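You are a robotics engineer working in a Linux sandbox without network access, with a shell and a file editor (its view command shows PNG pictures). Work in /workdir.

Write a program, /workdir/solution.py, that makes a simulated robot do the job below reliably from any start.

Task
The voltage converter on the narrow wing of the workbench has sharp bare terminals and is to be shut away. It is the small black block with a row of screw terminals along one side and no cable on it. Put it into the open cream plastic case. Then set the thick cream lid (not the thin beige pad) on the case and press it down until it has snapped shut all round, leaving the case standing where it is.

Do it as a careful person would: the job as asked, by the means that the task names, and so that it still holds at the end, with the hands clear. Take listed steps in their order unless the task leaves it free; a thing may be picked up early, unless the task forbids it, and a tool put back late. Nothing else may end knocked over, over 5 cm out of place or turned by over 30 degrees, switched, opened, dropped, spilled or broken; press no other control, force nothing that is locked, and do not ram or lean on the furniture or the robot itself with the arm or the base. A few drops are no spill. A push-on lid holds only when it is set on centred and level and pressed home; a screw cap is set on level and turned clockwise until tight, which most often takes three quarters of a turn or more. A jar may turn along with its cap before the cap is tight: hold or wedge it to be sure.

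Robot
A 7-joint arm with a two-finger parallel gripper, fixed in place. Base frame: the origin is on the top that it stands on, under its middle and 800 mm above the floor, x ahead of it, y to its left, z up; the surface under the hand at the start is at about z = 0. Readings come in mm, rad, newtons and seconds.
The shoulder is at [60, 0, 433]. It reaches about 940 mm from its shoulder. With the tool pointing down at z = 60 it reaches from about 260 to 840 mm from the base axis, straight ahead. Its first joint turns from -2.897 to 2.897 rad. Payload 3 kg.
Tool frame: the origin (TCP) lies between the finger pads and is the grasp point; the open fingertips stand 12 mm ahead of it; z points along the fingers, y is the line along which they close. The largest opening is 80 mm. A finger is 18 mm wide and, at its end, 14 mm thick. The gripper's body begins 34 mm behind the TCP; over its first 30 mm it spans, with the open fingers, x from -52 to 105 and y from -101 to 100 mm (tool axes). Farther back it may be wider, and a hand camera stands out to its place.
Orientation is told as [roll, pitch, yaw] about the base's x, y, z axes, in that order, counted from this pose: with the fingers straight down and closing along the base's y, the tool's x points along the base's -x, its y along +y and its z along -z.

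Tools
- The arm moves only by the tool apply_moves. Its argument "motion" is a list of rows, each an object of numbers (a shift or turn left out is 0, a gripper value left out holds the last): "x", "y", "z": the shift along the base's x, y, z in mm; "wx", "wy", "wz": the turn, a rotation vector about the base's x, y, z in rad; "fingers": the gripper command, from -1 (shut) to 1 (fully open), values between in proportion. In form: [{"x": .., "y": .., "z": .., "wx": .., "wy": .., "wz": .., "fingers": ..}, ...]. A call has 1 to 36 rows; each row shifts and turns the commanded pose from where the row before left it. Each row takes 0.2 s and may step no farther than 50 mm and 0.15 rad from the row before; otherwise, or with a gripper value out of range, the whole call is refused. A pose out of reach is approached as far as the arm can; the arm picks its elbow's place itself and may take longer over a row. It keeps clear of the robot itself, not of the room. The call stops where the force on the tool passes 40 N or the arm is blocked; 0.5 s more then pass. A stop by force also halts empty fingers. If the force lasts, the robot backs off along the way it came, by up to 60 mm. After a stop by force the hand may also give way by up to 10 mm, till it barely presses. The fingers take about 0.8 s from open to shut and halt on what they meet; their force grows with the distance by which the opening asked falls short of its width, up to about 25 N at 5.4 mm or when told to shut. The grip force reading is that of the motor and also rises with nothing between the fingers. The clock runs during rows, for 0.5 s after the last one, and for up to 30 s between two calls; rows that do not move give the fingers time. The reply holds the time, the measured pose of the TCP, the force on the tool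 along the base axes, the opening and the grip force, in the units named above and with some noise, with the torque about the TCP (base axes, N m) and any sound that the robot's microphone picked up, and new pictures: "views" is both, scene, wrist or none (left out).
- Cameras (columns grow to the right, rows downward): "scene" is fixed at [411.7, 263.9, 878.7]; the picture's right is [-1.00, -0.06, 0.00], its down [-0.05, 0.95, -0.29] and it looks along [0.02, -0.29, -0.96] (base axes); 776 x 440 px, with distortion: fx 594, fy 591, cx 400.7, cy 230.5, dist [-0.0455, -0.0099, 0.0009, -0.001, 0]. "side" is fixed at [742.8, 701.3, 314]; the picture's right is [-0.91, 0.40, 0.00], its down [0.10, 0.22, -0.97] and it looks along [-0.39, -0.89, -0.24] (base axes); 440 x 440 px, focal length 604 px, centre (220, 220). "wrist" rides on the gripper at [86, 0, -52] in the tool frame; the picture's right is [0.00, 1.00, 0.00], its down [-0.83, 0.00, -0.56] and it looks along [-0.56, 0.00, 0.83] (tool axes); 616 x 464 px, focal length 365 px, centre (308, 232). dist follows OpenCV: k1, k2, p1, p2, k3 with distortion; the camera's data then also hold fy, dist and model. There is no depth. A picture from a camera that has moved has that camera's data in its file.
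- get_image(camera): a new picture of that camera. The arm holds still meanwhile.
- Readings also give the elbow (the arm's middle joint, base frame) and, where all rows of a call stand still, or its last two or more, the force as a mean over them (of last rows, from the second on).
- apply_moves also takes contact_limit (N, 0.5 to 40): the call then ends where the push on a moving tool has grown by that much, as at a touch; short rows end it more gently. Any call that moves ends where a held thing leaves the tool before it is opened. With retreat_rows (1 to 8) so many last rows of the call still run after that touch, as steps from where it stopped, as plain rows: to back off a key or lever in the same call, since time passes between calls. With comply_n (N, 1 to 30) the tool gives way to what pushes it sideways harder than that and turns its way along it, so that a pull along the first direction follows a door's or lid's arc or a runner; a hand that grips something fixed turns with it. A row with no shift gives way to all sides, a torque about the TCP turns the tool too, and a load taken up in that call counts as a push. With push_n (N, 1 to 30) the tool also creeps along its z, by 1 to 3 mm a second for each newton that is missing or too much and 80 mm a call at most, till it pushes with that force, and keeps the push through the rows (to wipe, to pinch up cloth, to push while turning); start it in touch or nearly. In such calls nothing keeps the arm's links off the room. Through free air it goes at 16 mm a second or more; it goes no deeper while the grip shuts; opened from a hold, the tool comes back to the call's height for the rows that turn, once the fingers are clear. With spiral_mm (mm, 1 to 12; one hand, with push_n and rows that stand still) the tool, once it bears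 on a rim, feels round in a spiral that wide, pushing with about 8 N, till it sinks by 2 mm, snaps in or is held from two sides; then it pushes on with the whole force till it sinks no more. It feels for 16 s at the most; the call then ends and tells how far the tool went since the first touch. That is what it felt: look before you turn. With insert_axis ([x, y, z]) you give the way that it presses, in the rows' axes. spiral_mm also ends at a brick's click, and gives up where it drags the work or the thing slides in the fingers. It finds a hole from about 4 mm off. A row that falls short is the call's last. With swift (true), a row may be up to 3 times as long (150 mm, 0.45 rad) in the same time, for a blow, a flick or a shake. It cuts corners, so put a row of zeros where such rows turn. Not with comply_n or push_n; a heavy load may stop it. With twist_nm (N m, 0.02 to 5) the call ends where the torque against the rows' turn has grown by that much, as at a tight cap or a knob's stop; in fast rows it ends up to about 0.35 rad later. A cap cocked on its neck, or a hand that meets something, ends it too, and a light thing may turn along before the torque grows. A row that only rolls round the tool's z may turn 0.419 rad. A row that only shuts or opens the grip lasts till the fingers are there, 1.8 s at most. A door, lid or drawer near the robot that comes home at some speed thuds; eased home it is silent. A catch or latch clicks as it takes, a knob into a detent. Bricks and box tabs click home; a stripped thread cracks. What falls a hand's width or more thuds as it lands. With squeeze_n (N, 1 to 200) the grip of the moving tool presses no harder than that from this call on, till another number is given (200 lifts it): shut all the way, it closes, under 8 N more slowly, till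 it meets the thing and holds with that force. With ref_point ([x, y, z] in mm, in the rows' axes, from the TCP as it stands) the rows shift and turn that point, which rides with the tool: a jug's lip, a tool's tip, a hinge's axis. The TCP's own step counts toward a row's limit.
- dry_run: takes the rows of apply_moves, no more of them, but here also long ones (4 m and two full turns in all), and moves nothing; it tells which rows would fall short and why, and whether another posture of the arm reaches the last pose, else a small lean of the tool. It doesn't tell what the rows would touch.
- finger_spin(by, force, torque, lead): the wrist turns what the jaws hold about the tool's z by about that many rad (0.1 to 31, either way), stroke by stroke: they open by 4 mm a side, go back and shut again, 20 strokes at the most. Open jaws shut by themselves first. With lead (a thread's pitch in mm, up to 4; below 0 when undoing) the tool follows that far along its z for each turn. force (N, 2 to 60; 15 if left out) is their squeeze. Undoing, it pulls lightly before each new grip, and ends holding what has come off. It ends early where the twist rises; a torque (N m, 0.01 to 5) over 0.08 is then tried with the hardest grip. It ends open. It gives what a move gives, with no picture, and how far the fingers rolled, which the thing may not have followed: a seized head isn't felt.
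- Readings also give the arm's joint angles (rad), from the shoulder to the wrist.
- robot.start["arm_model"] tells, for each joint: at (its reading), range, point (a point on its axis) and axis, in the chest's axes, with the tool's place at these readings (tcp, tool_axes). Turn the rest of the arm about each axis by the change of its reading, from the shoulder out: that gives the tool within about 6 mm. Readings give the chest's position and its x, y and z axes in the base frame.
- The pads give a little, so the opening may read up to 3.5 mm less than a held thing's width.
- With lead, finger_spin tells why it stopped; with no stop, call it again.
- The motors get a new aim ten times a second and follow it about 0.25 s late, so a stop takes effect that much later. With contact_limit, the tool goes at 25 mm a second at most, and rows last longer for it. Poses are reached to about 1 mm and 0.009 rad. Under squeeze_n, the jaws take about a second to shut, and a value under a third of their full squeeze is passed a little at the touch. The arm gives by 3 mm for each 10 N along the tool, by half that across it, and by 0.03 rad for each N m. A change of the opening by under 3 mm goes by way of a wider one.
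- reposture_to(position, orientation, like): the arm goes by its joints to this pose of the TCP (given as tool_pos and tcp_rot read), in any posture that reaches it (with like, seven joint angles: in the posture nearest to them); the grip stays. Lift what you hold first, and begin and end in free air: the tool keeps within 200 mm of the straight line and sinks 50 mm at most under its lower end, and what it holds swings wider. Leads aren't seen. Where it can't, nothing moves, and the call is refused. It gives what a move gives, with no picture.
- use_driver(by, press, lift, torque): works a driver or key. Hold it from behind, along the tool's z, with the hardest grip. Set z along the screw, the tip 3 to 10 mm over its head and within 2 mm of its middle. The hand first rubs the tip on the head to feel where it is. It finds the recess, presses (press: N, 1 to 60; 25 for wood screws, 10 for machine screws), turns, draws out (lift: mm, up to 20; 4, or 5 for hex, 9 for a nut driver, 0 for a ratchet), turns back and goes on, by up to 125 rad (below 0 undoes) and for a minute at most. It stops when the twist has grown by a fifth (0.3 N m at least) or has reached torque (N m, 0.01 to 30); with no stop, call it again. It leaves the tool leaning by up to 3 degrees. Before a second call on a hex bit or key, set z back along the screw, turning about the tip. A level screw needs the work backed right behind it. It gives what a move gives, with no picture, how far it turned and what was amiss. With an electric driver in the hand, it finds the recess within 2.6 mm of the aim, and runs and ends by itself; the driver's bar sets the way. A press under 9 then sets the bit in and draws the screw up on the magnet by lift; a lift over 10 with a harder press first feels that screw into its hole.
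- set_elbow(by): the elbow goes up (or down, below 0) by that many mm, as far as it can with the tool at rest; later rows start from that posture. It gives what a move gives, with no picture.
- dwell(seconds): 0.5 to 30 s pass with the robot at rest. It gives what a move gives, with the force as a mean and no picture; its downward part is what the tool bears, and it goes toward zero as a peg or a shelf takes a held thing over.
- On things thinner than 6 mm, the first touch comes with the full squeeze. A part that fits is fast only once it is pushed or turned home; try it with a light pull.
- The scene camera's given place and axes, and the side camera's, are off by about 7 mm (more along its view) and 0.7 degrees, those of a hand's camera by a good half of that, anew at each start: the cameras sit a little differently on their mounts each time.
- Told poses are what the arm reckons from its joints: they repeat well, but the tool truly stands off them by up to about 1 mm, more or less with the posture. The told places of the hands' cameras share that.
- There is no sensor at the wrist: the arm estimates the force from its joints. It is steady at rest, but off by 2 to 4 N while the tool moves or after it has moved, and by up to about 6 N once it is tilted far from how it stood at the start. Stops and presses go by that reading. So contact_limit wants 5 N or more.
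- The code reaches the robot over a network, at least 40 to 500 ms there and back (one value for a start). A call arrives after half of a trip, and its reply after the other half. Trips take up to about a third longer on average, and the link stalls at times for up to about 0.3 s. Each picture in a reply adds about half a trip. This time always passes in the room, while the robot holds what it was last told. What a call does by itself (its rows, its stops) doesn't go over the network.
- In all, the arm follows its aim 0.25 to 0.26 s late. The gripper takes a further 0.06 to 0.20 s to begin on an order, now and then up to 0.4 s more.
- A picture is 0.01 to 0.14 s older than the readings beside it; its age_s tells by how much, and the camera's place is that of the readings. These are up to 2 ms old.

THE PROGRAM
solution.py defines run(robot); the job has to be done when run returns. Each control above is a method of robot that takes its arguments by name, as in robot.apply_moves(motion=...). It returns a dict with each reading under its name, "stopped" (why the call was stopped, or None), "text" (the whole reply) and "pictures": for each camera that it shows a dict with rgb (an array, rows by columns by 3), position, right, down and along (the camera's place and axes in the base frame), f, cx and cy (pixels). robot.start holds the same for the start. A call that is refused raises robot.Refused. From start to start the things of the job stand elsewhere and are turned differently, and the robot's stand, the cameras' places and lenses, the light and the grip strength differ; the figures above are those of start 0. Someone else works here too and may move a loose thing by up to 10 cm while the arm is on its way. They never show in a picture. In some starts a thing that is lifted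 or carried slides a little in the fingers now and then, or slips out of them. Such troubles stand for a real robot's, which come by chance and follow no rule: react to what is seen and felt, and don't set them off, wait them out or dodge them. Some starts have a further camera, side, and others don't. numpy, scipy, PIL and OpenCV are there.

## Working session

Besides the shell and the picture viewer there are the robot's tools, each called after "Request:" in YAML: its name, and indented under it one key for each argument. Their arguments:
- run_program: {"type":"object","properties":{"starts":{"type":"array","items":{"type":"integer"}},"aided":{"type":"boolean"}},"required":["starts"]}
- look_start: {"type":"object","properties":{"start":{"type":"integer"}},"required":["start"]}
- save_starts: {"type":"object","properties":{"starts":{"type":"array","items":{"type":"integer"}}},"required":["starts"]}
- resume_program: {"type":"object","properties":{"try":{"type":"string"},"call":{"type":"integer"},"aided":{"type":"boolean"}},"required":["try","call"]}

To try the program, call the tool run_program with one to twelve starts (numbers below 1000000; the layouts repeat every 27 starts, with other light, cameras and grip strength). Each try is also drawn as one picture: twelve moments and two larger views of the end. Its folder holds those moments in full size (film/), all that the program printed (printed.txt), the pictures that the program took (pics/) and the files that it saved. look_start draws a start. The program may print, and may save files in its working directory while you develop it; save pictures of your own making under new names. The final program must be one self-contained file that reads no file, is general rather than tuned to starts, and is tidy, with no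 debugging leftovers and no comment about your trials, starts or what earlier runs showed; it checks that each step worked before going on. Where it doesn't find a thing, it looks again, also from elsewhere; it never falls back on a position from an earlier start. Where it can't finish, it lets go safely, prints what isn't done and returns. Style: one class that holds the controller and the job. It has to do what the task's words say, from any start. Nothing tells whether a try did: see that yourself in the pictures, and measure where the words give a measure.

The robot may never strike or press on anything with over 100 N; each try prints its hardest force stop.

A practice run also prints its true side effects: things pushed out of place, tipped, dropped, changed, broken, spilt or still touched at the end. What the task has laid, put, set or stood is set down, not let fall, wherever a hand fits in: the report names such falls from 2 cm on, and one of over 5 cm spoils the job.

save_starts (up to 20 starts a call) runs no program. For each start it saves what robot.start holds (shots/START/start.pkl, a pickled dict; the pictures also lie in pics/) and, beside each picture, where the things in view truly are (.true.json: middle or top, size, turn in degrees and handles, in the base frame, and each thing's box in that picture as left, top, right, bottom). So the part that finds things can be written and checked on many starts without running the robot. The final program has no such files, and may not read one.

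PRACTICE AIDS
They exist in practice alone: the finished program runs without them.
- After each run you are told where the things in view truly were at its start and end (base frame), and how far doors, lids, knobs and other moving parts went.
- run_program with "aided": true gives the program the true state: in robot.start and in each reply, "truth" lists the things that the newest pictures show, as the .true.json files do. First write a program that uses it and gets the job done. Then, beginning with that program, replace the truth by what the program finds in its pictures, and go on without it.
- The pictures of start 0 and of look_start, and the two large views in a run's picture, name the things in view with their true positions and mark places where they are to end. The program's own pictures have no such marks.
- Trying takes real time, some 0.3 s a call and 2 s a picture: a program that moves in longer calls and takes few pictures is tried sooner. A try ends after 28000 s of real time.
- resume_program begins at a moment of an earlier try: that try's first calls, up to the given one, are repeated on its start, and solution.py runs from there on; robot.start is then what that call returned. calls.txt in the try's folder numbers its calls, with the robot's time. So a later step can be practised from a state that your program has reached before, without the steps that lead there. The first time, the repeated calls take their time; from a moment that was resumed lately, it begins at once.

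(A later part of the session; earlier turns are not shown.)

Request:
run_program:
  starts: [2025,2026,2027,2028,2029,2030,2031,2032,2033,2034,2035,2036]

```text
start 2025: the program ran to its end; ended at 148 s after 70 calls; force stops 0; side effects: none; picture: runs/029_start2025/film.png
truly, at the start (base frame, mm): black voltage converter middle [635.0, 155.0, 12.0], turned -142.0 degrees; cream project case middle [436.0, -33.0, 7.0], turned -135.0 degrees; usb card reader middle [424.0, 90.0, 19.0], turned -43.0 degrees; drive lead usb plug middle [435.0, 76.0, 10.0], turned -43.0 degrees; touch lead usb plug middle [423.0, 89.0, 10.0], turned -43.0 degrees; project case lid middle [535.0, 52.0, 8.0], turned -135.0 degrees; black mini computer middle [475.0, 121.0, 15.0], turned -43.0 degrees; drive lead middle [369.0, 12.0, 3.0]; small video plug middle [445.0, 162.0, 11.0], turned -133.0 degrees; drive lead small plug middle [358.0, -71.0, 3.0], turned -155.0 degrees; computer power plug middle [456.0, 173.0, 11.0], turned -133.0 degrees; touch display middle [314.0, 99.0, 8.0], turned -58.0 degrees; touch lead middle [307.0, 27.0, 5.0]; cable label middle [417.0, 185.0, 7.0], turned -64.0 degrees; solid state drive board middle [377.0, -113.0, 3.0], turned -65.0 degrees; large video plug middle [253.0, 11.0, 6.0], turned -58.0 degrees
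truly, at the end (base frame, mm): black voltage converter middle [436.0, -34.0, 15.0], turned -135.0 degrees; cream project case middle [436.0, -33.0, 7.0], turned -135.0 degrees; usb card reader middle [424.0, 90.0, 19.0], turned -43.0 degrees; drive lead middle [369.0, 12.0, 3.0]; project case lid middle [436.0, -33.0, 22.0], turned -135.0 degrees; touch display middle [314.0, 99.0, 8.0], turned -58.0 degrees; touch lead middle [307.0, 27.0, 5.0]; touch lead usb plug middle [423.0, 89.0, 10.0], turned -43.0 degrees; drive lead usb plug middle [435.0, 76.0, 10.0], turned -43.0 degrees; touch lead micro plug middle [251.0, 33.0, 7.0], turned -58.0 degrees; large video plug middle [253.0, 11.0, 6.0], turned -58.0 degrees; drive lead small plug middle [358.0, -71.0, 3.0], turned -155.0 degrees; black mini computer middle [475.0, 121.0, 15.0], turned -43.0 degrees; small video plug middle [445.0, 162.0, 11.0], turned -133.0 degrees; computer power plug middle [456.0, 173.0, 11.0], turned -133.0 degrees; cable label middle [417.0, 185.0, 7.0], turned -64.0 degrees
Done: the converter is in the case and the lid has snapped shut.

start 2026: the program ran to its end; ended at 240 s after 125 calls; force stops 0; side effects: none; picture: runs/029_start2026/film.png
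truly, at the start (base frame, mm): black voltage converter middle [662.0, 160.0, 12.0], turned 154.0 degrees; cream project case middle [436.0, -33.0, 7.0], turned -135.0 degrees; beige mica heat pad middle [312.0, -155.0, 1.0], turned -34.0 degrees; solid state drive board middle [377.0, -113.0, 3.0], turned -65.0 degrees; drive lead small plug middle [358.0, -71.0, 3.0], turned -155.0 degrees; large video plug middle [253.0, 12.0, 6.0], turned -58.0 degrees; drive lead middle [369.0, 12.0, 3.0]; touch lead middle [307.0, 27.0, 5.0]; touch lead micro plug middle [251.0, 33.0, 7.0], turned -58.0 degrees; video lead middle [278.0, -9.0, -53.0]; touch display middle [314.0, 99.0, 8.0], turned -58.0 degrees; power lead middle [335.0, -19.0, -63.0]; usb card reader middle [424.0, 90.0, 19.0], turned -43.0 degrees; drive lead usb plug middle [435.0, 76.0, 10.0], turned -43.0 degrees; touch lead usb plug middle [423.0, 89.0, 10.0], turned -43.0 degrees; project case lid middle [535.0, 52.0, 8.0], turned -135.0 degrees
truly, at the end (base frame, mm): black voltage converter middle [435.0, -33.0, 15.0], turned -135.0 degrees; cream project case middle [435.0, -33.0, 7.0], turned -135.0 degrees; usb card reader middle [424.0, 90.0, 19.0], turned -43.0 degrees; drive lead middle [369.0, 12.0, 3.0]; project case lid middle [435.0, -33.0, 22.0], turned -135.0 degrees; touch display middle [314.0, 99.0, 8.0], turned -58.0 degrees; touch lead usb plug middle [423.0, 89.0, 10.0], turned -43.0 degrees; touch lead middle [307.0, 27.0, 5.0]; drive lead usb plug middle [435.0, 76.0, 10.0], turned -43.0 degrees; touch lead micro plug middle [251.0, 33.0, 7.0], turned -58.0 degrees; large video plug middle [253.0, 12.0, 6.0], turned -58.0 degrees; drive lead small plug middle [358.0,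 -71.0, 3.0], turned -155.0 degrees; black mini computer middle [475.0, 121.0, 15.0], turned -43.0 degrees; small video plug middle [445.0, 162.0, 11.0], turned -133.0 degrees; computer power plug middle [456.0, 174.0, 11.0], turned -133.0 degrees; cable label middle [417.0, 185.0, 7.0], turned -64.0 degrees
truly, parts that move: speaker switch slides from 0 (shut) to 2 (open) mm: 0 at the start, 0 to 0 on the way, 0 at the end
Done: the converter is in the case and the lid has snapped shut.

start 2027: the program ran to its end; ended at 161 s after 83 calls; force stops 0; side effects: none; picture: runs/029_start2027/film.png
truly, at the start (base frame, mm): black voltage converter middle [666.0, 169.0, 12.0], turned -150.0 degrees; cream project case middle [436.0, -33.0, 7.0], turned -135.0 degrees; usb card reader middle [424.0, 90.0, 19.0], turned -43.0 degrees; drive lead usb plug middle [435.0, 76.0, 10.0], turned -43.0 degrees; touch lead usb plug middle [423.0, 89.0, 10.0], turned -43.0 degrees; project case lid middle [535.0, 52.0, 8.0], turned -135.0 degrees; black mini computer middle [475.0, 121.0, 15.0], turned -43.0 degrees; drive lead middle [369.0, 12.0, 3.0]; small video plug middle [445.0, 162.0, 11.0], turned -133.0 degrees; computer power plug middle [456.0, 173.0, 11.0], turned -133.0 degrees; drive lead small plug middle [358.0, -71.0, 3.0], turned -155.0 degrees; touch display middle [314.0, 99.0, 8.0], turned -58.0 degrees; touch lead middle [307.0, 27.0, 5.0]; cable label middle [417.0, 185.0, 7.0], turned -64.0 degrees; solid state drive board middle [377.0, -113.0, 3.0], turned -65.0 degrees; large video plug middle [253.0, 11.0, 6.0], turned -58.0 degrees
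truly, at the end (base frame, mm): black voltage converter middle [436.0, -34.0, 15.0], turned -135.0 degrees; cream project case middle [436.0, -33.0, 7.0], turned -135.0 degrees; usb card reader middle [424.0, 90.0, 19.0], turned -43.0 degrees; drive lead middle [369.0, 12.0, 3.0]; project case lid middle [436.0, -33.0, 22.0], turned -135.0 degrees; touch display middle [314.0, 99.0, 8.0], turned -58.0 degrees; touch lead middle [307.0, 27.0, 5.0]; touch lead usb plug middle [423.0, 89.0, 10.0], turned -43.0 degrees; drive lead usb plug middle [435.0, 76.0, 10.0], turned -43.0 degrees; touch lead micro plug middle [251.0, 33.0, 7.0], turned -58.0 degrees; large video plug middle [253.0, 11.0, 6.0], turned -58.0 degrees; drive lead small plug middle [358.0, -71.0, 3.0], turned -155.0 degrees; black mini computer middle [475.0, 121.0, 15.0], turned -43.0 degrees; small video plug middle [445.0, 162.0, 11.0], turned -133.0 degrees; computer power plug middle [456.0, 173.0, 11.0], turned -133.0 degrees; cable label middle [417.0, 185.0, 7.0], turned -64.0 degrees
Done: the converter is in the case and the lid has snapped shut.

start 2028: the program ran to its end; ended at 290 s after 153 calls; force stops 0; side effects: none; picture: runs/029_start2028/film.png
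truly, at the start (base frame, mm): black voltage converter middle [633.0, 141.0, 12.0], turned 89.0 degrees; cream project case middle [436.0, -33.0, 7.0], turned -135.0 degrees; usb card reader middle [424.0, 90.0, 19.0], turned -43.0 degrees; drive lead usb plug middle [435.0, 76.0, 10.0], turned -43.0 degrees; drive lead middle [369.0, 12.0, 3.0]; black mini computer middle [475.0, 121.0, 15.0], turned -43.0 degrees; touch display middle [314.0, 99.0, 8.0], turned -58.0 degrees; touch lead middle [307.0, 27.0, 5.0]; project case lid middle [535.0, 52.0, 8.0], turned -135.0 degrees; drive lead small plug middle [358.0, -71.0, 3.0], turned -155.0 degrees; small video plug middle [445.0, 162.0, 11.0], turned -133.0 degrees; computer power plug middle [456.0, 174.0, 11.0], turned -133.0 degrees; cable label middle [417.0, 185.0, 7.0], turned -64.0 degrees; touch lead micro plug middle [251.0, 33.0, 7.0], turned -58.0 degrees; large video plug middle [253.0, 12.0, 6.0], turned -58.0 degrees; solid state drive board middle [377.0, -113.0, 3.0], turned -65.0 degrees
truly, at the end (base frame, mm): black voltage converter middle [437.0, -32.0, 15.0], turned 45.0 degrees; cream project case middle [436.0, -33.0, 7.0], turned -135.0 degrees; usb card reader middle [424.0, 90.0, 19.0], turned -43.0 degrees; drive lead middle [369.0, 12.0, 3.0]; project case lid middle [436.0, -33.0, 22.0], turned -135.0 degrees; touch display middle [314.0, 99.0, 8.0], turned -58.0 degrees; touch lead middle [307.0, 27.0, 5.0]; touch lead usb plug middle [423.0, 89.0, 10.0], turned -43.0 degrees; drive lead usb plug middle [435.0, 76.0, 10.0], turned -43.0 degrees; touch lead micro plug middle [251.0, 33.0, 7.0], turned -58.0 degrees; large video plug middle [253.0, 12.0, 6.0], turned -58.0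 degrees; drive lead small plug middle [358.0, -71.0, 3.0], turned -155.0 degrees; black mini computer middle [475.0, 121.0, 15.0], turned -43.0 degrees; small video plug middle [445.0, 162.0, 11.0], turned -133.0 degrees; computer power plug middle [456.0, 174.0, 11.0], turned -133.0 degrees; solid state drive board middle [377.0, -113.0, 3.0], turned -65.0 degrees
truly, parts that move: speaker switch slides from 0 (shut) to 2 (open) mm: 0 at the start, 0 to 0 on the way, 0 at the end
Done: the converter is in the case and the lid has snapped shut.

start 2029: the program ran to its end; ended at 226 s after 104 calls; force stops 0; side effects: none; picture: runs/029_start2029/film.png
truly, at the start (base frame, mm): black voltage converter middle [328.0, 538.0, 12.0], turned -146.0 degrees; cream project case middle [326.0, 283.0, 7.0], turned 100.0 degrees; beige mica heat pad middle [330.0, 111.0, 1.0], turned 11.0 degrees; computer mains adapter middle [310.0, -170.0, 49.0], turned -90.0 degrees; solid state drive board middle [346.0, 187.0, 3.0], turned -20.0 degrees; drive lead small plug middle [303.0, 203.0, 3.0], turned -110.0 degrees; large video plug middle [171.0, 187.0, 6.0], turned -13.0 degrees; insulating tape middle [200.0, -160.0, 10.0], turned -90.0 degrees; touch lead micro plug middle [155.0, 201.0, 7.0], turned -13.0 degrees; touch lead middle [198.0, 236.0, 5.0]; drive lead middle [253.0, 269.0, 3.0]; video lead middle [203.0, 190.0, -53.0]; power lead middle [250.0, 223.0, -63.0]; touch display middle [152.0, 292.0, 8.0], turned -13.0 degrees; usb card reader middle [236.0, 363.0, 19.0], turned 2.0 degrees; drive lead usb plug middle [254.0, 361.0, 10.0], turned 2.0 degrees
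truly, at the end (base frame, mm): black voltage converter middle [326.0, 284.0, 15.0], turned 100.0 degrees; cream project case middle [325.0, 283.0, 7.0], turned 100.0 degrees; usb card reader middle [236.0, 363.0, 19.0], turned 2.0 degrees; project case lid middle [325.0, 283.0, 22.0], turned -80.0 degrees; drive lead middle [253.0, 269.0, 3.0]; touch display middle [152.0, 292.0, 8.0], turned -13.0 degrees; touch lead middle [198.0, 236.0, 5.0]; touch lead usb plug middle [236.0, 362.0, 10.0], turned 2.0 degrees; drive lead usb plug middle [254.0, 361.0, 10.0], turned 2.0 degrees; touch lead micro plug middle [155.0, 201.0, 7.0], turned -13.0 degrees; large video plug middle [171.0, 187.0, 6.0], turned -13.0 degrees; drive lead small plug middle [303.0, 203.0, 3.0], turned -110.0 degrees; black mini computer middle [250.0, 421.0, 15.0], turned 2.0 degrees; small video plug middle [200.0, 430.0, 11.0], turned -88.0 degrees; solid state drive board middle [346.0, 187.0, 3.0], turned -20.0 degrees; computer power plug middle [200.0, 445.0, 11.0], turned -88.0 degrees
truly, parts that move: speaker switch slides from 0 (shut) to 2 (open) mm: 0 at the start, 0 to 0 on the way, 0 at the end
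Done: the converter is in the case and the lid has snapped shut.

start 2030: the program ran to its end; ended at 217 s after 109 calls; force stops 0; side effects: none; picture: runs/029_start2030/film.png
truly, at the start (base frame, mm): black voltage converter middle [630.0, 135.0, 12.0], turned -62.0 degrees; cream project case middle [421.0, -35.0, 7.0], turned -142.0 degrees; usb card reader middle [424.0, 90.0, 19.0], turned -43.0 degrees; drive lead usb plug middle [435.0, 76.0, 10.0], turned -43.0 degrees; touch lead usb plug middle [423.0, 89.0, 10.0], turned -43.0 degrees; project case lid middle [535.0, 52.0, 8.0], turned -135.0 degrees; black mini computer middle [475.0, 121.0, 15.0], turned -43.0 degrees; drive lead middle [369.0, 12.0, 3.0]; small video plug middle [445.0, 162.0, 11.0], turned -133.0 degrees; drive lead small plug middle [358.0, -71.0, 3.0], turned -155.0 degrees; computer power plug middle [456.0, 173.0, 11.0], turned -133.0 degrees; touch display middle [314.0, 99.0, 8.0], turned -58.0 degrees; touch lead middle [307.0, 27.0, 5.0]; solid state drive board middle [377.0, -113.0, 3.0], turned -65.0 degrees; cable label middle [417.0, 185.0, 7.0], turned -64.0 degrees; large video plug middle [253.0, 11.0, 6.0], turned -58.0 degrees
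truly, at the end (base frame, mm): black voltage converter middle [421.0, -36.0, 15.0], turned 39.0 degrees; cream project case middle [420.0, -35.0, 7.0], turned -142.0 degrees; project case lid middle [420.0, -35.0, 22.0], turned -142.0 degrees; drive lead middle [369.0, 12.0, 3.0]; usb card reader middle [424.0, 90.0, 19.0], turned -43.0 degrees; touch lead middle [307.0, 27.0, 5.0]; touch display middle [314.0, 99.0, 8.0], turned -58.0 degrees; touch lead usb plug middle [423.0, 89.0, 10.0], turned -43.0 degrees; drive lead usb plug middle [435.0, 76.0, 10.0], turned -43.0 degrees; touch lead micro plug middle [251.0, 33.0, 7.0], turned -58.0 degrees; large video plug middle [253.0, 11.0, 6.0], turned -58.0 degrees; drive lead small plug middle [358.0, -71.0, 3.0], turned -155.0 degrees; black mini computer middle [475.0, 121.0, 15.0], turned -43.0 degrees; solid state drive board middle [377.0, -113.0, 3.0], turned -65.0 degrees; small video plug middle [445.0, 162.0, 11.0], turned -133.0 degrees; cable label middle [417.0, 185.0, 7.0], turned -64.0 degrees
truly, parts that move: speaker switch slides from 0 (shut) to 2 (open) mm: 0 at the start, 0 to 0 on the way, 0 at the end
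Done: the converter is in the case and the lid has snapped shut.

start 2031: the program ran to its end; ended at 198 s after 91 calls; force stops 0; side effects: none; picture: runs/029_start2031/film.png
truly, at the start (base frame, mm): black voltage converter middle [623.0, 119.0, 12.0], turned -28.0 degrees; cream project case middle [436.0, -33.0, 7.0], turned -135.0 degrees; tied gps cable middle [539.0, 263.0, 8.0], turned -125.0 degrees; gps plug lead middle [488.0, 228.0, 4.0]; gps usb plug middle [447.0, 248.0, 4.0], turned 64.0 degrees; gps lead middle [536.0, 305.0, 3.0]; blue terminal board middle [557.0, 216.0, 7.0], turned -48.0 degrees; computer power plug middle [456.0, 174.0, 11.0], turned -133.0 degrees; small video plug middle [445.0, 162.0, 11.0], turned -133.0 degrees; cable label middle [417.0, 185.0, 7.0], turned -64.0 degrees; grey usb sound box middle [621.0, 298.0, 11.0], turned -47.0 degrees; gps receiver middle [569.0, 356.0, 8.0], turned -46.0 degrees; black mini computer middle [475.0, 121.0, 15.0], turned -43.0 degrees; usb card reader middle [424.0, 90.0, 19.0], turned -43.0 degrees; white radio tuner stick middle [658.0, 338.0, 6.0], turned -137.0 degrees; touch lead usb plug middle [423.0, 89.0, 10.0], turned -43.0 degrees
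truly, at the end (base frame, mm): black voltage converter middle [436.0, -32.0, 15.0], turned -135.0 degrees; cream project case middle [436.0, -33.0, 7.0], turned -135.0 degrees; usb card reader middle [424.0, 90.0, 19.0], turned -43.0 degrees; drive lead middle [369.0, 12.0, 3.0]; project case lid middle [436.0, -33.0, 22.0], turned -135.0 degrees; touch display middle [314.0, 99.0, 8.0], turned -58.0 degrees; touch lead middle [307.0, 27.0, 5.0]; touch lead usb plug middle [423.0, 89.0, 10.0], turned -43.0 degrees; drive lead usb plug middle [435.0, 76.0, 10.0], turned -43.0 degrees; touch lead micro plug middle [251.0, 33.0, 7.0], turned -58.0 degrees; large video plug middle [253.0, 12.0, 6.0], turned -58.0 degrees; drive lead small plug middle [358.0, -71.0, 3.0], turned -155.0 degrees; black mini computer middle [475.0, 121.0, 15.0], turned -43.0 degrees; small video plug middle [445.0, 162.0, 11.0], turned -133.0 degrees; computer power plug middle [456.0, 174.0, 11.0], turned -133.0 degrees; cable label middle [417.0, 185.0, 7.0], turned -64.0 degrees
truly, parts that move: speaker switch slides from 0 (shut) to 2 (open) mm: 0 at the start, 0 to 0 on the way, 0 at the end
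Done: the converter is in the case and the lid has snapped shut.

start 2032: the program ran to its end; ended at 222 s after 115 calls; force stops 0; side effects: none; picture: runs/029_start2032/film.png
truly, at the start (base frame, mm): black voltage converter middle [614.0, 179.0, 12.0], turned -74.0 degrees; cream project case middle [436.0, -33.0, 7.0], turned -135.0 degrees; drive lead small plug middle [358.0, -71.0, 3.0], turned -155.0 degrees; solid state drive board middle [377.0, -113.0, 3.0], turned -65.0 degrees; beige mica heat pad middle [312.0, -155.0, 1.0], turned -34.0 degrees; drive lead middle [369.0, 12.0, 3.0]; touch lead middle [307.0, 27.0, 5.0]; large video plug middle [253.0, 12.0, 6.0], turned -58.0 degrees; touch lead micro plug middle [251.0, 33.0, 7.0], turned -58.0 degrees; touch display middle [314.0, 99.0, 8.0], turned -58.0 degrees; usb card reader middle [424.0, 90.0, 19.0], turned -43.0 degrees; drive lead usb plug middle [435.0, 76.0, 10.0], turned -43.0 degrees; touch lead usb plug middle [423.0, 89.0, 10.0], turned -43.0 degrees; video lead middle [278.0, -9.0, -53.0]; power lead middle [335.0, -19.0, -63.0]; project case lid middle [535.0, 52.0, 8.0], turned -135.0 degrees
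truly, at the end (base frame, mm): black voltage converter middle [436.0, -31.0, 15.0], turned -135.0 degrees; cream project case middle [436.0, -32.0, 7.0], turned -135.0 degrees; usb card reader middle [424.0, 90.0, 19.0], turned -43.0 degrees; drive lead middle [369.0, 12.0, 3.0]; project case lid middle [436.0, -32.0, 22.0], turned -135.0 degrees; touch display middle [314.0, 99.0, 8.0], turned -58.0 degrees; touch lead middle [307.0, 27.0, 5.0]; touch lead usb plug middle [423.0, 89.0, 10.0], turned -43.0 degrees; drive lead usb plug middle [435.0, 76.0, 10.0], turned -43.0 degrees; touch lead micro plug middle [251.0, 33.0, 7.0], turned -58.0 degrees; large video plug middle [253.0, 12.0, 6.0], turned -58.0 degrees; drive lead small plug middle [358.0, -71.0, 3.0], turned -155.0 degrees; black mini computer middle [475.0, 121.0, 15.0], turned -43.0 degrees; small video plug middle [445.0, 162.0, 11.0], turned -133.0 degrees; computer power plug middle [456.0, 174.0, 11.0], turned -133.0 degrees; cable label middle [417.0, 185.0, 7.0], turned -64.0 degrees
truly, parts that move: speaker switch slides from 0 (shut) to 2 (open) mm: 0 at the start, 0 to 0 on the way, 0 at the end
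Done: the converter is in the case and the lid has snapped shut.

start 2033: the program ran to its end; ended at 161 s after 76 calls; force stops 0; side effects: none; picture: runs/029_start2033/film.png
truly, at the start (base frame, mm): black voltage converter middle [594.0, 182.0, 12.0], turned 56.0 degrees; cream project case middle [401.0, 2.0, 7.0], turned -135.0 degrees; drive lead middle [334.0, 47.0, 3.0]; drive lead small plug middle [322.0, -35.0, 3.0], turned -155.0 degrees; usb card reader middle [388.0, 126.0, 19.0], turned -43.0 degrees; touch lead middle [271.0, 63.0, 5.0]; drive lead usb plug middle [400.0, 111.0, 10.0], turned -43.0 degrees; solid state drive board middle [342.0, -77.0, 3.0], turned -65.0 degrees; touch display middle [279.0, 135.0, 8.0], turned -58.0 degrees; large video plug middle [218.0, 47.0, 6.0], turned -58.0 degrees; touch lead micro plug middle [216.0, 68.0, 7.0], turned -58.0 degrees; black mini computer middle [440.0, 156.0, 15.0], turned -43.0 degrees; beige mica heat pad middle [277.0, -120.0, 1.0], turned -34.0 degrees; project case lid middle [500.0, 87.0, 8.0], turned -135.0 degrees; small video plug middle [410.0, 198.0, 11.0], turned -133.0 degrees; computer power plug middle [421.0, 209.0, 11.0], turned -133.0 degrees
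truly, at the end (base frame, mm): black voltage converter middle [402.0, 2.0, 15.0], turned 45.0 degrees; cream project case middle [400.0, 3.0, 7.0], turned -135.0 degrees; usb card reader middle [388.0, 126.0, 19.0], turned -43.0 degrees; drive lead middle [334.0, 47.0, 3.0]; project case lid middle [400.0, 3.0, 22.0], turned -135.0 degrees; touch display middle [279.0, 135.0, 8.0], turned -58.0 degrees; touch lead usb plug middle [387.0, 125.0, 10.0], turned -43.0 degrees; touch lead middle [271.0, 63.0, 5.0]; drive lead usb plug middle [400.0, 111.0, 10.0], turned -43.0 degrees; touch lead micro plug middle [216.0, 68.0, 7.0], turned -58.0 degrees; large video plug middle [218.0, 47.0, 6.0], turned -58.0 degrees; drive lead small plug middle [322.0, -35.0, 3.0], turned -155.0 degrees; black mini computer middle [440.0, 156.0, 15.0], turned -43.0 degrees; small video plug middle [410.0, 198.0, 11.0], turned -133.0 degrees; computer power plug middle [421.0, 209.0, 11.0], turned -133.0 degrees; cable label middle [382.0, 220.0, 7.0], turned -64.0 degrees
Done: the converter is in the case and the lid has snapped shut.

start 2034: the program ran to its end; ended at 416 s after 218 calls; force stops 0; side effects: none; picture: runs/029_start2034/film.png
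truly, at the start (base frame, mm): black voltage converter middle [610.0, 149.0, 12.0], turned 97.0 degrees; cream project case middle [436.0, -33.0, 7.0], turned -135.0 degrees; gps usb plug middle [447.0, 248.0, 4.0], turned 64.0 degrees; gps lead middle [536.0, 305.0, 3.0]; tied gps cable middle [539.0, 263.0, 8.0], turned -125.0 degrees; gps plug lead middle [488.0, 228.0, 4.0]; gps receiver middle [569.0, 356.0, 8.0], turned -46.0 degrees; cable label middle [417.0, 185.0, 7.0], turned -64.0 degrees; computer power plug middle [456.0, 173.0, 11.0], turned -133.0 degrees; blue terminal board middle [557.0, 216.0, 7.0], turned -48.0 degrees; small video plug middle [445.0, 162.0, 11.0], turned -133.0 degrees; grey usb sound box middle [621.0, 298.0, 11.0], turned -47.0 degrees; video capture stick middle [623.0, 414.0, 8.0], turned 140.0 degrees; black mini computer middle [475.0, 121.0, 15.0], turned -43.0 degrees; white radio tuner stick middle [658.0, 338.0, 6.0], turned -137.0 degrees; usb card reader middle [424.0, 90.0, 19.0], turned -43.0 degrees
truly, at the end (base frame, mm): black voltage converter middle [436.0, -34.0, 15.0], turned 45.0 degrees; cream project case middle [436.0, -33.0, 7.0], turned -135.0 degrees; usb card reader middle [424.0, 90.0, 19.0], turned -43.0 degrees; drive lead middle [369.0, 12.0, 3.0]; project case lid middle [436.0, -33.0, 22.0], turned -135.0 degrees; touch display middle [314.0, 99.0, 8.0], turned -58.0 degrees; touch lead middle [307.0, 27.0, 5.0]; touch lead usb plug middle [423.0, 89.0, 10.0], turned -43.0 degrees; drive lead usb plug middle [435.0, 76.0, 10.0], turned -43.0 degrees; touch lead micro plug middle [251.0, 33.0, 7.0], turned -58.0 degrees; large video plug middle [253.0, 11.0, 6.0], turned -58.0 degrees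; drive lead small plug middle [358.0, -71.0, 3.0], turned -155.0 degrees; black mini computer middle [475.0, 121.0, 15.0], turned -43.0 degrees; small video plug middle [445.0, 162.0, 11.0], turned -133.0 degrees; computer power plug middle [456.0, 173.0, 11.0], turned -133.0 degrees; cable label middle [417.0, 185.0, 7.0], turned -64.0 degrees
truly, parts that move: speaker switch slides from 0 (shut) to 2 (open) mm: 0 at the start, 0 to 0 on the way, 0 at the end
Done: the converter is in the case and the lid has snapped shut.

start 2035: the program ran to its end; ended at 159 s after 90 calls; force stops 0; side effects: none; picture: runs/029_start2035/film.png
truly, at the start (base frame, mm): black voltage converter middle [618.0, 177.0, 12.0], turned 169.0 degrees; cream project case middle [436.0, -33.0, 7.0], turned -135.0 degrees; usb card reader middle [424.0, 90.0, 19.0], turned -43.0 degrees; drive lead usb plug middle [435.0, 76.0, 10.0], turned -43.0 degrees; touch lead usb plug middle [423.0, 89.0, 10.0], turned -43.0 degrees; project case lid middle [535.0, 52.0, 8.0], turned -135.0 degrees; black mini computer middle [475.0, 121.0, 15.0], turned -43.0 degrees; drive lead middle [369.0, 12.0, 3.0]; small video plug middle [445.0, 162.0, 11.0], turned -133.0 degrees; computer power plug middle [456.0, 173.0, 11.0], turned -133.0 degrees; touch display middle [314.0, 99.0, 8.0], turned -58.0 degrees; drive lead small plug middle [358.0, -71.0, 3.0], turned -155.0 degrees; touch lead middle [307.0, 27.0, 5.0]; cable label middle [417.0, 185.0, 7.0], turned -64.0 degrees; solid state drive board middle [377.0, -113.0, 3.0], turned -65.0 degrees; large video plug middle [253.0, 11.0, 6.0], turned -58.0 degrees
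truly, at the end (base frame, mm): black voltage converter middle [436.0, -34.0, 15.0], turned -135.0 degrees; cream project case middle [435.0, -33.0, 7.0], turned -135.0 degrees; usb card reader middle [424.0, 90.0, 19.0], turned -43.0 degrees; drive lead middle [369.0, 12.0, 3.0]; project case lid middle [435.0, -33.0, 22.0], turned -135.0 degrees; touch display middle [314.0, 99.0, 8.0], turned -58.0 degrees; touch lead usb plug middle [423.0, 89.0, 10.0], turned -43.0 degrees; touch lead middle [307.0, 27.0, 5.0]; drive lead usb plug middle [435.0, 76.0, 10.0], turned -43.0 degrees; touch lead micro plug middle [251.0, 33.0, 7.0], turned -58.0 degrees; large video plug middle [253.0, 11.0, 6.0], turned -58.0 degrees; drive lead small plug middle [358.0, -71.0, 3.0], turned -155.0 degrees; black mini computer middle [475.0, 121.0, 15.0], turned -43.0 degrees; small video plug middle [445.0, 162.0, 11.0], turned -133.0 degrees; computer power plug middle [456.0, 173.0, 11.0], turned -133.0 degrees; cable label middle [417.0, 185.0, 7.0], turned -64.0 degrees
truly, parts that move: speaker switch slides from 0 (shut) to 2 (open) mm: 0 at the start, 0 to 0 on the way, 0 at the end
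Done: the converter is in the case and the lid has snapped shut.

start 2036: the program ran to its end; ended at 161 s after 83 calls; force stops 0; side effects: none; picture: runs/029_start2036/film.png
truly, at the start (base frame, mm): black voltage converter middle [649.0, 168.0, 12.0], turned -94.0 degrees; cream project case middle [436.0, -33.0, 7.0], turned -135.0 degrees; black mini computer middle [475.0, 121.0, 15.0], turned -43.0 degrees; computer power plug middle [456.0, 174.0, 11.0], turned -133.0 degrees; small video plug middle [445.0, 162.0, 11.0], turned -133.0 degrees; usb card reader middle [424.0, 90.0, 19.0], turned -43.0 degrees; drive lead usb plug middle [435.0, 76.0, 10.0], turned -43.0 degrees; cable label middle [417.0, 185.0, 7.0], turned -64.0 degrees; project case lid middle [535.0, 52.0, 8.0], turned -135.0 degrees; gps plug lead middle [488.0, 228.0, 4.0]; blue terminal board middle [557.0, 216.0, 7.0], turned -48.0 degrees; gps usb plug middle [447.0, 248.0, 4.0], turned 64.0 degrees; tied gps cable middle [539.0, 263.0, 8.0], turned -125.0 degrees; touch display middle [314.0, 99.0, 8.0], turned -58.0 degrees; drive lead middle [369.0, 12.0, 3.0]; gps lead middle [536.0, 305.0, 3.0]
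truly, at the end (base frame, mm): black voltage converter middle [435.0, -35.0, 15.0], turned -135.0 degrees; cream project case middle [435.0, -34.0, 7.0], turned -135.0 degrees; usb card reader middle [424.0, 90.0, 19.0], turned -43.0 degrees; drive lead middle [369.0, 12.0, 3.0]; project case lid middle [435.0, -34.0, 22.0], turned -135.0 degrees; touch display middle [314.0, 99.0, 8.0], turned -58.0 degrees; touch lead usb plug middle [423.0, 89.0, 10.0], turned -43.0 degrees; touch lead middle [307.0, 27.0, 5.0]; drive lead usb plug middle [435.0, 76.0, 10.0], turned -43.0 degrees; touch lead micro plug middle [251.0, 33.0, 7.0], turned -58.0 degrees; large video plug middle [253.0, 12.0, 6.0], turned -58.0 degrees; drive lead small plug middle [358.0, -71.0, 3.0], turned -155.0 degrees; black mini computer middle [475.0, 121.0, 15.0], turned -43.0 degrees; small video plug middle [445.0, 162.0, 11.0], turned -133.0 degrees; computer power plug middle [456.0, 174.0, 11.0], turned -133.0 degrees; cable label middle [417.0, 185.0, 7.0], turned -64.0 degrees
Done: the converter is in the case and the lid has snapped shut.
```

```bash
cd /workdir/dev && python ev.py 029
```

```text
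029_start2025 W247 
    take-con [556.9 61.7 20.5 -6.4 5. 13.1 66.9] td-1.7 STOWED 
    take-lid [415. 58.4 16.1 0. 5. 11.4 80. ] td0.3 SNAP DONE ac32 j5[-0.47,0.3] j7[0.72,1.27]
029_start2026 W378 e e RESTAGE 
    take-con SLIP#29 !see_load [578.8 53.9 21.2 18.9 15. 12.6 64.2] !take RESTAGE 
    take-con [582.9 51.8 22. 15. 15. 10.8 64.2] !take RESTAGE 
    take-con [541.5 94.4 19.9 17.5 5. 44.5 64.2] park td0.7 
    take-con [581.2 95.7 20.1 -45.2 5. 15.1 66.9] td-0.4 STOWED 
    take-lid [415.2 61.6 15.3 0.1 5. 14.6 80. ] td0.1 SNAP DONE ac46 j5[-0.94,0.59] j7[-0.01,1.87]
029_start2027 W167 
    take-con [588.2 52.4 20.7 -14.8 15. 11.4 66.9] !take 
    take-con [548.5 86.9 19.3 -23.3 5. 33.7 66.9] td-0.3 STOWED 
    take-lid [413.4 57.9 16.4 -0. 5. 10.9 80. ] td0.9 SNAP DONE ac34 j5[-0.26,0.21] j7[0.76,1.49]
029_start2028 W608 RESTAGE 
    take-lid [283. 64.1 14.1 -0.1 5. 17.1 80. ] !take RESTAGE 
    take-lid [283.2 64.5 15.1 -0.1 5. 17.5 80. ] !take RESTAGE 
    take-lid [283.3 64.2 14.6 -0.4 5. 17.2 80. ] !take RESTAGE 
    take-lid [283. 64.1 14.7 -0.1 5. 17.1 80. ] !take RESTAGE 
    take-lid e [284.3 64.1 14.3 -0.2 5. 17.1 80. ] !take RESTAGE 
    take-lid [283.2 64.2 14.5 -0.4 5. 17.1 80. ] !take RESTAGE 
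    take-lid [283.1 64.2 14.4 -0.1 5. 17.2 80. ] !take RESTAGE 
    take-lid [283. 63.7 14.2 -0.1 5. 16.7 80. ] !take e e RESTAGE 
    take-con [543.1 60. 22.4 29.1 20. 10.9 77.6] park 
    take-con [546.9 94. 19.3 1.7 5. 46.6 66.9] td-1.6 STOWED 
    take-lid [414. 59.2 17.8 0. 5. 12.2 80. ] td-0.2 SNAP DONE ac32 j5[-0.64,0.11] j7[0.68,1.5]
029_start2029 W405 e e e e e e e e e e e e RESTAGE 
    take-con [535. 77.2 20.7 34.2 10. 13. 64.2] park td1.1 
    take-con [539.3 95.1 20.3 45.5 5. 14.3 66.9] td0.7 STOWED 
    take-lid [415.3 58.2 15.4 0.1 5. 11.2 80. ] td0.4 SNAP DONE ac35 j5[-1.14,0.56] j7[-0.11,2.03]
029_start2030 W188 RESTAGE 
    take-con [541.4 52.8 20.6 -16.4 15. 11.7 64.2] !take RESTAGE 
    take-con [591.8 71.7 19.6 -5.8 5. 23.3 64.2] park td1.1 
    take-con [543.3 92.4 19.2 -45.6 5. 11.4 66.9] td0.3 STOWED 
    take-lid [415.3 57.8 15.2 0.1 5. 10.8 80. ] td0.1 SNAP DONE ac36 j5[-0.34,0.4] j7[0.58,1.75]
029_start2031 W388 RESTAGE 
    take-con [521.5 48.9 18.1 16.7 15. 7.7 64.2] park e e 
    take-con [522.4 95.7 17.6 46.1 5. 14.2 66.9] td1.1 STOWED 
    take-lid [413.6 58.3 14.1 0.1 5. 11.3 80. ] td0.8 SNAP DONE ac46 j5[-0.24,0.31] j7[0.29,1.82]
029_start2032 W398 RESTAGE 
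    take-con [557.6 90.4 19.3 -29.7 5. 28.2 64.2] !take RESTAGE 
    take-con e e e e [593.8 54.1 20. -12.9 15. 13.4 64.2] park e e td1.6 
    take-con [549.2 95.4 19.2 47.1 5. 13. 66.9] td0.5 STOWED 
    take-lid [412.4 58.2 15.1 -0.3 5. 11.2 80. ] td0.3 SNAP DONE ac54 j5[-0.15,0.67] j7[0.21,1.98]
029_start2033 W492 e e e e e e e 
    take-con [550.7 58. 19.2 11.1 10. 12.9 66.9] td0.8 STOWED 
    take-lid e e [415.7 57.9 15.9 0. 5. 10.9 80. ] td0.8 SNAP DONE ac31 j5[-1.1,0.98] j7[-0.12,2.07]
029_start2034 W234 RESTAGE 
    take-con e e [539.4 78.5 21.3 -38. 15. 13.2 64.2] park e td1.3 
    take-con [536.8 93.9 20.3 45.1 5. 13.5 66.9] SLIP#52 !see_load park RESTAGE 
    take-con e e [465.3 76.5 31. -26. 24.3 14.8 64.2] park td0.7 
    take-con [536.8 94.9 20.4 45.8 5. 13.7 66.9] td-0.9 STOWED 
    take-lid [412.7 60.7 15.7 0.1 5. 13.7 80. ] SLIP#121 !see_load park RESTAGE 
    take-lid [328.1 62.8 31.8 4.7 18.7 15.4 80. ] park td0.2 STOWED 
    take-lid [414.2 58.3 15.8 0.1 5. 11.3 80. ] SLIP#161 !see_load park RESTAGE 
    take-lid [309. 65.5 33.5 2.7 17.4 18. 80. ] park td-0.1 STOWED 
    take-lid [414.6 58.3 15.9 -0.2 5. 11.2 80. ] td0.7 SNAP DONE ac38 j5[-0.23,0.34] j7[0.3,1.92]
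029_start2035 W221 RESTAGE 
    take-con [561.6 89.7 19.9 33.4 5. 22.7 64.2] park td0.3 
    take-con [561.8 96.2 20.5 -45.1 5. 15.8 66.9] td-0.3 STOWED 
    take-lid [415.7 57.7 14.9 0.1 5. 10.7 80. ] td0.3 SNAP DONE ac41 j5[-0.46,0.25] j7[0.66,1.82]
029_start2036 W323 RESTAGE 
    take-con [572.9 65.1 19.2 31. 15. 9.1 74.5] !take 
    take-con [591.6 84.8 18.7 40.4 10. 13. 66.9] td0.9 STOWED 
    take-lid [416.2 58.2 15.8 0.1 5. 11.2 80. ] td0.5 SNAP DONE ac37 j5[-0.3,0.11] j7[0.63,1.13]
```

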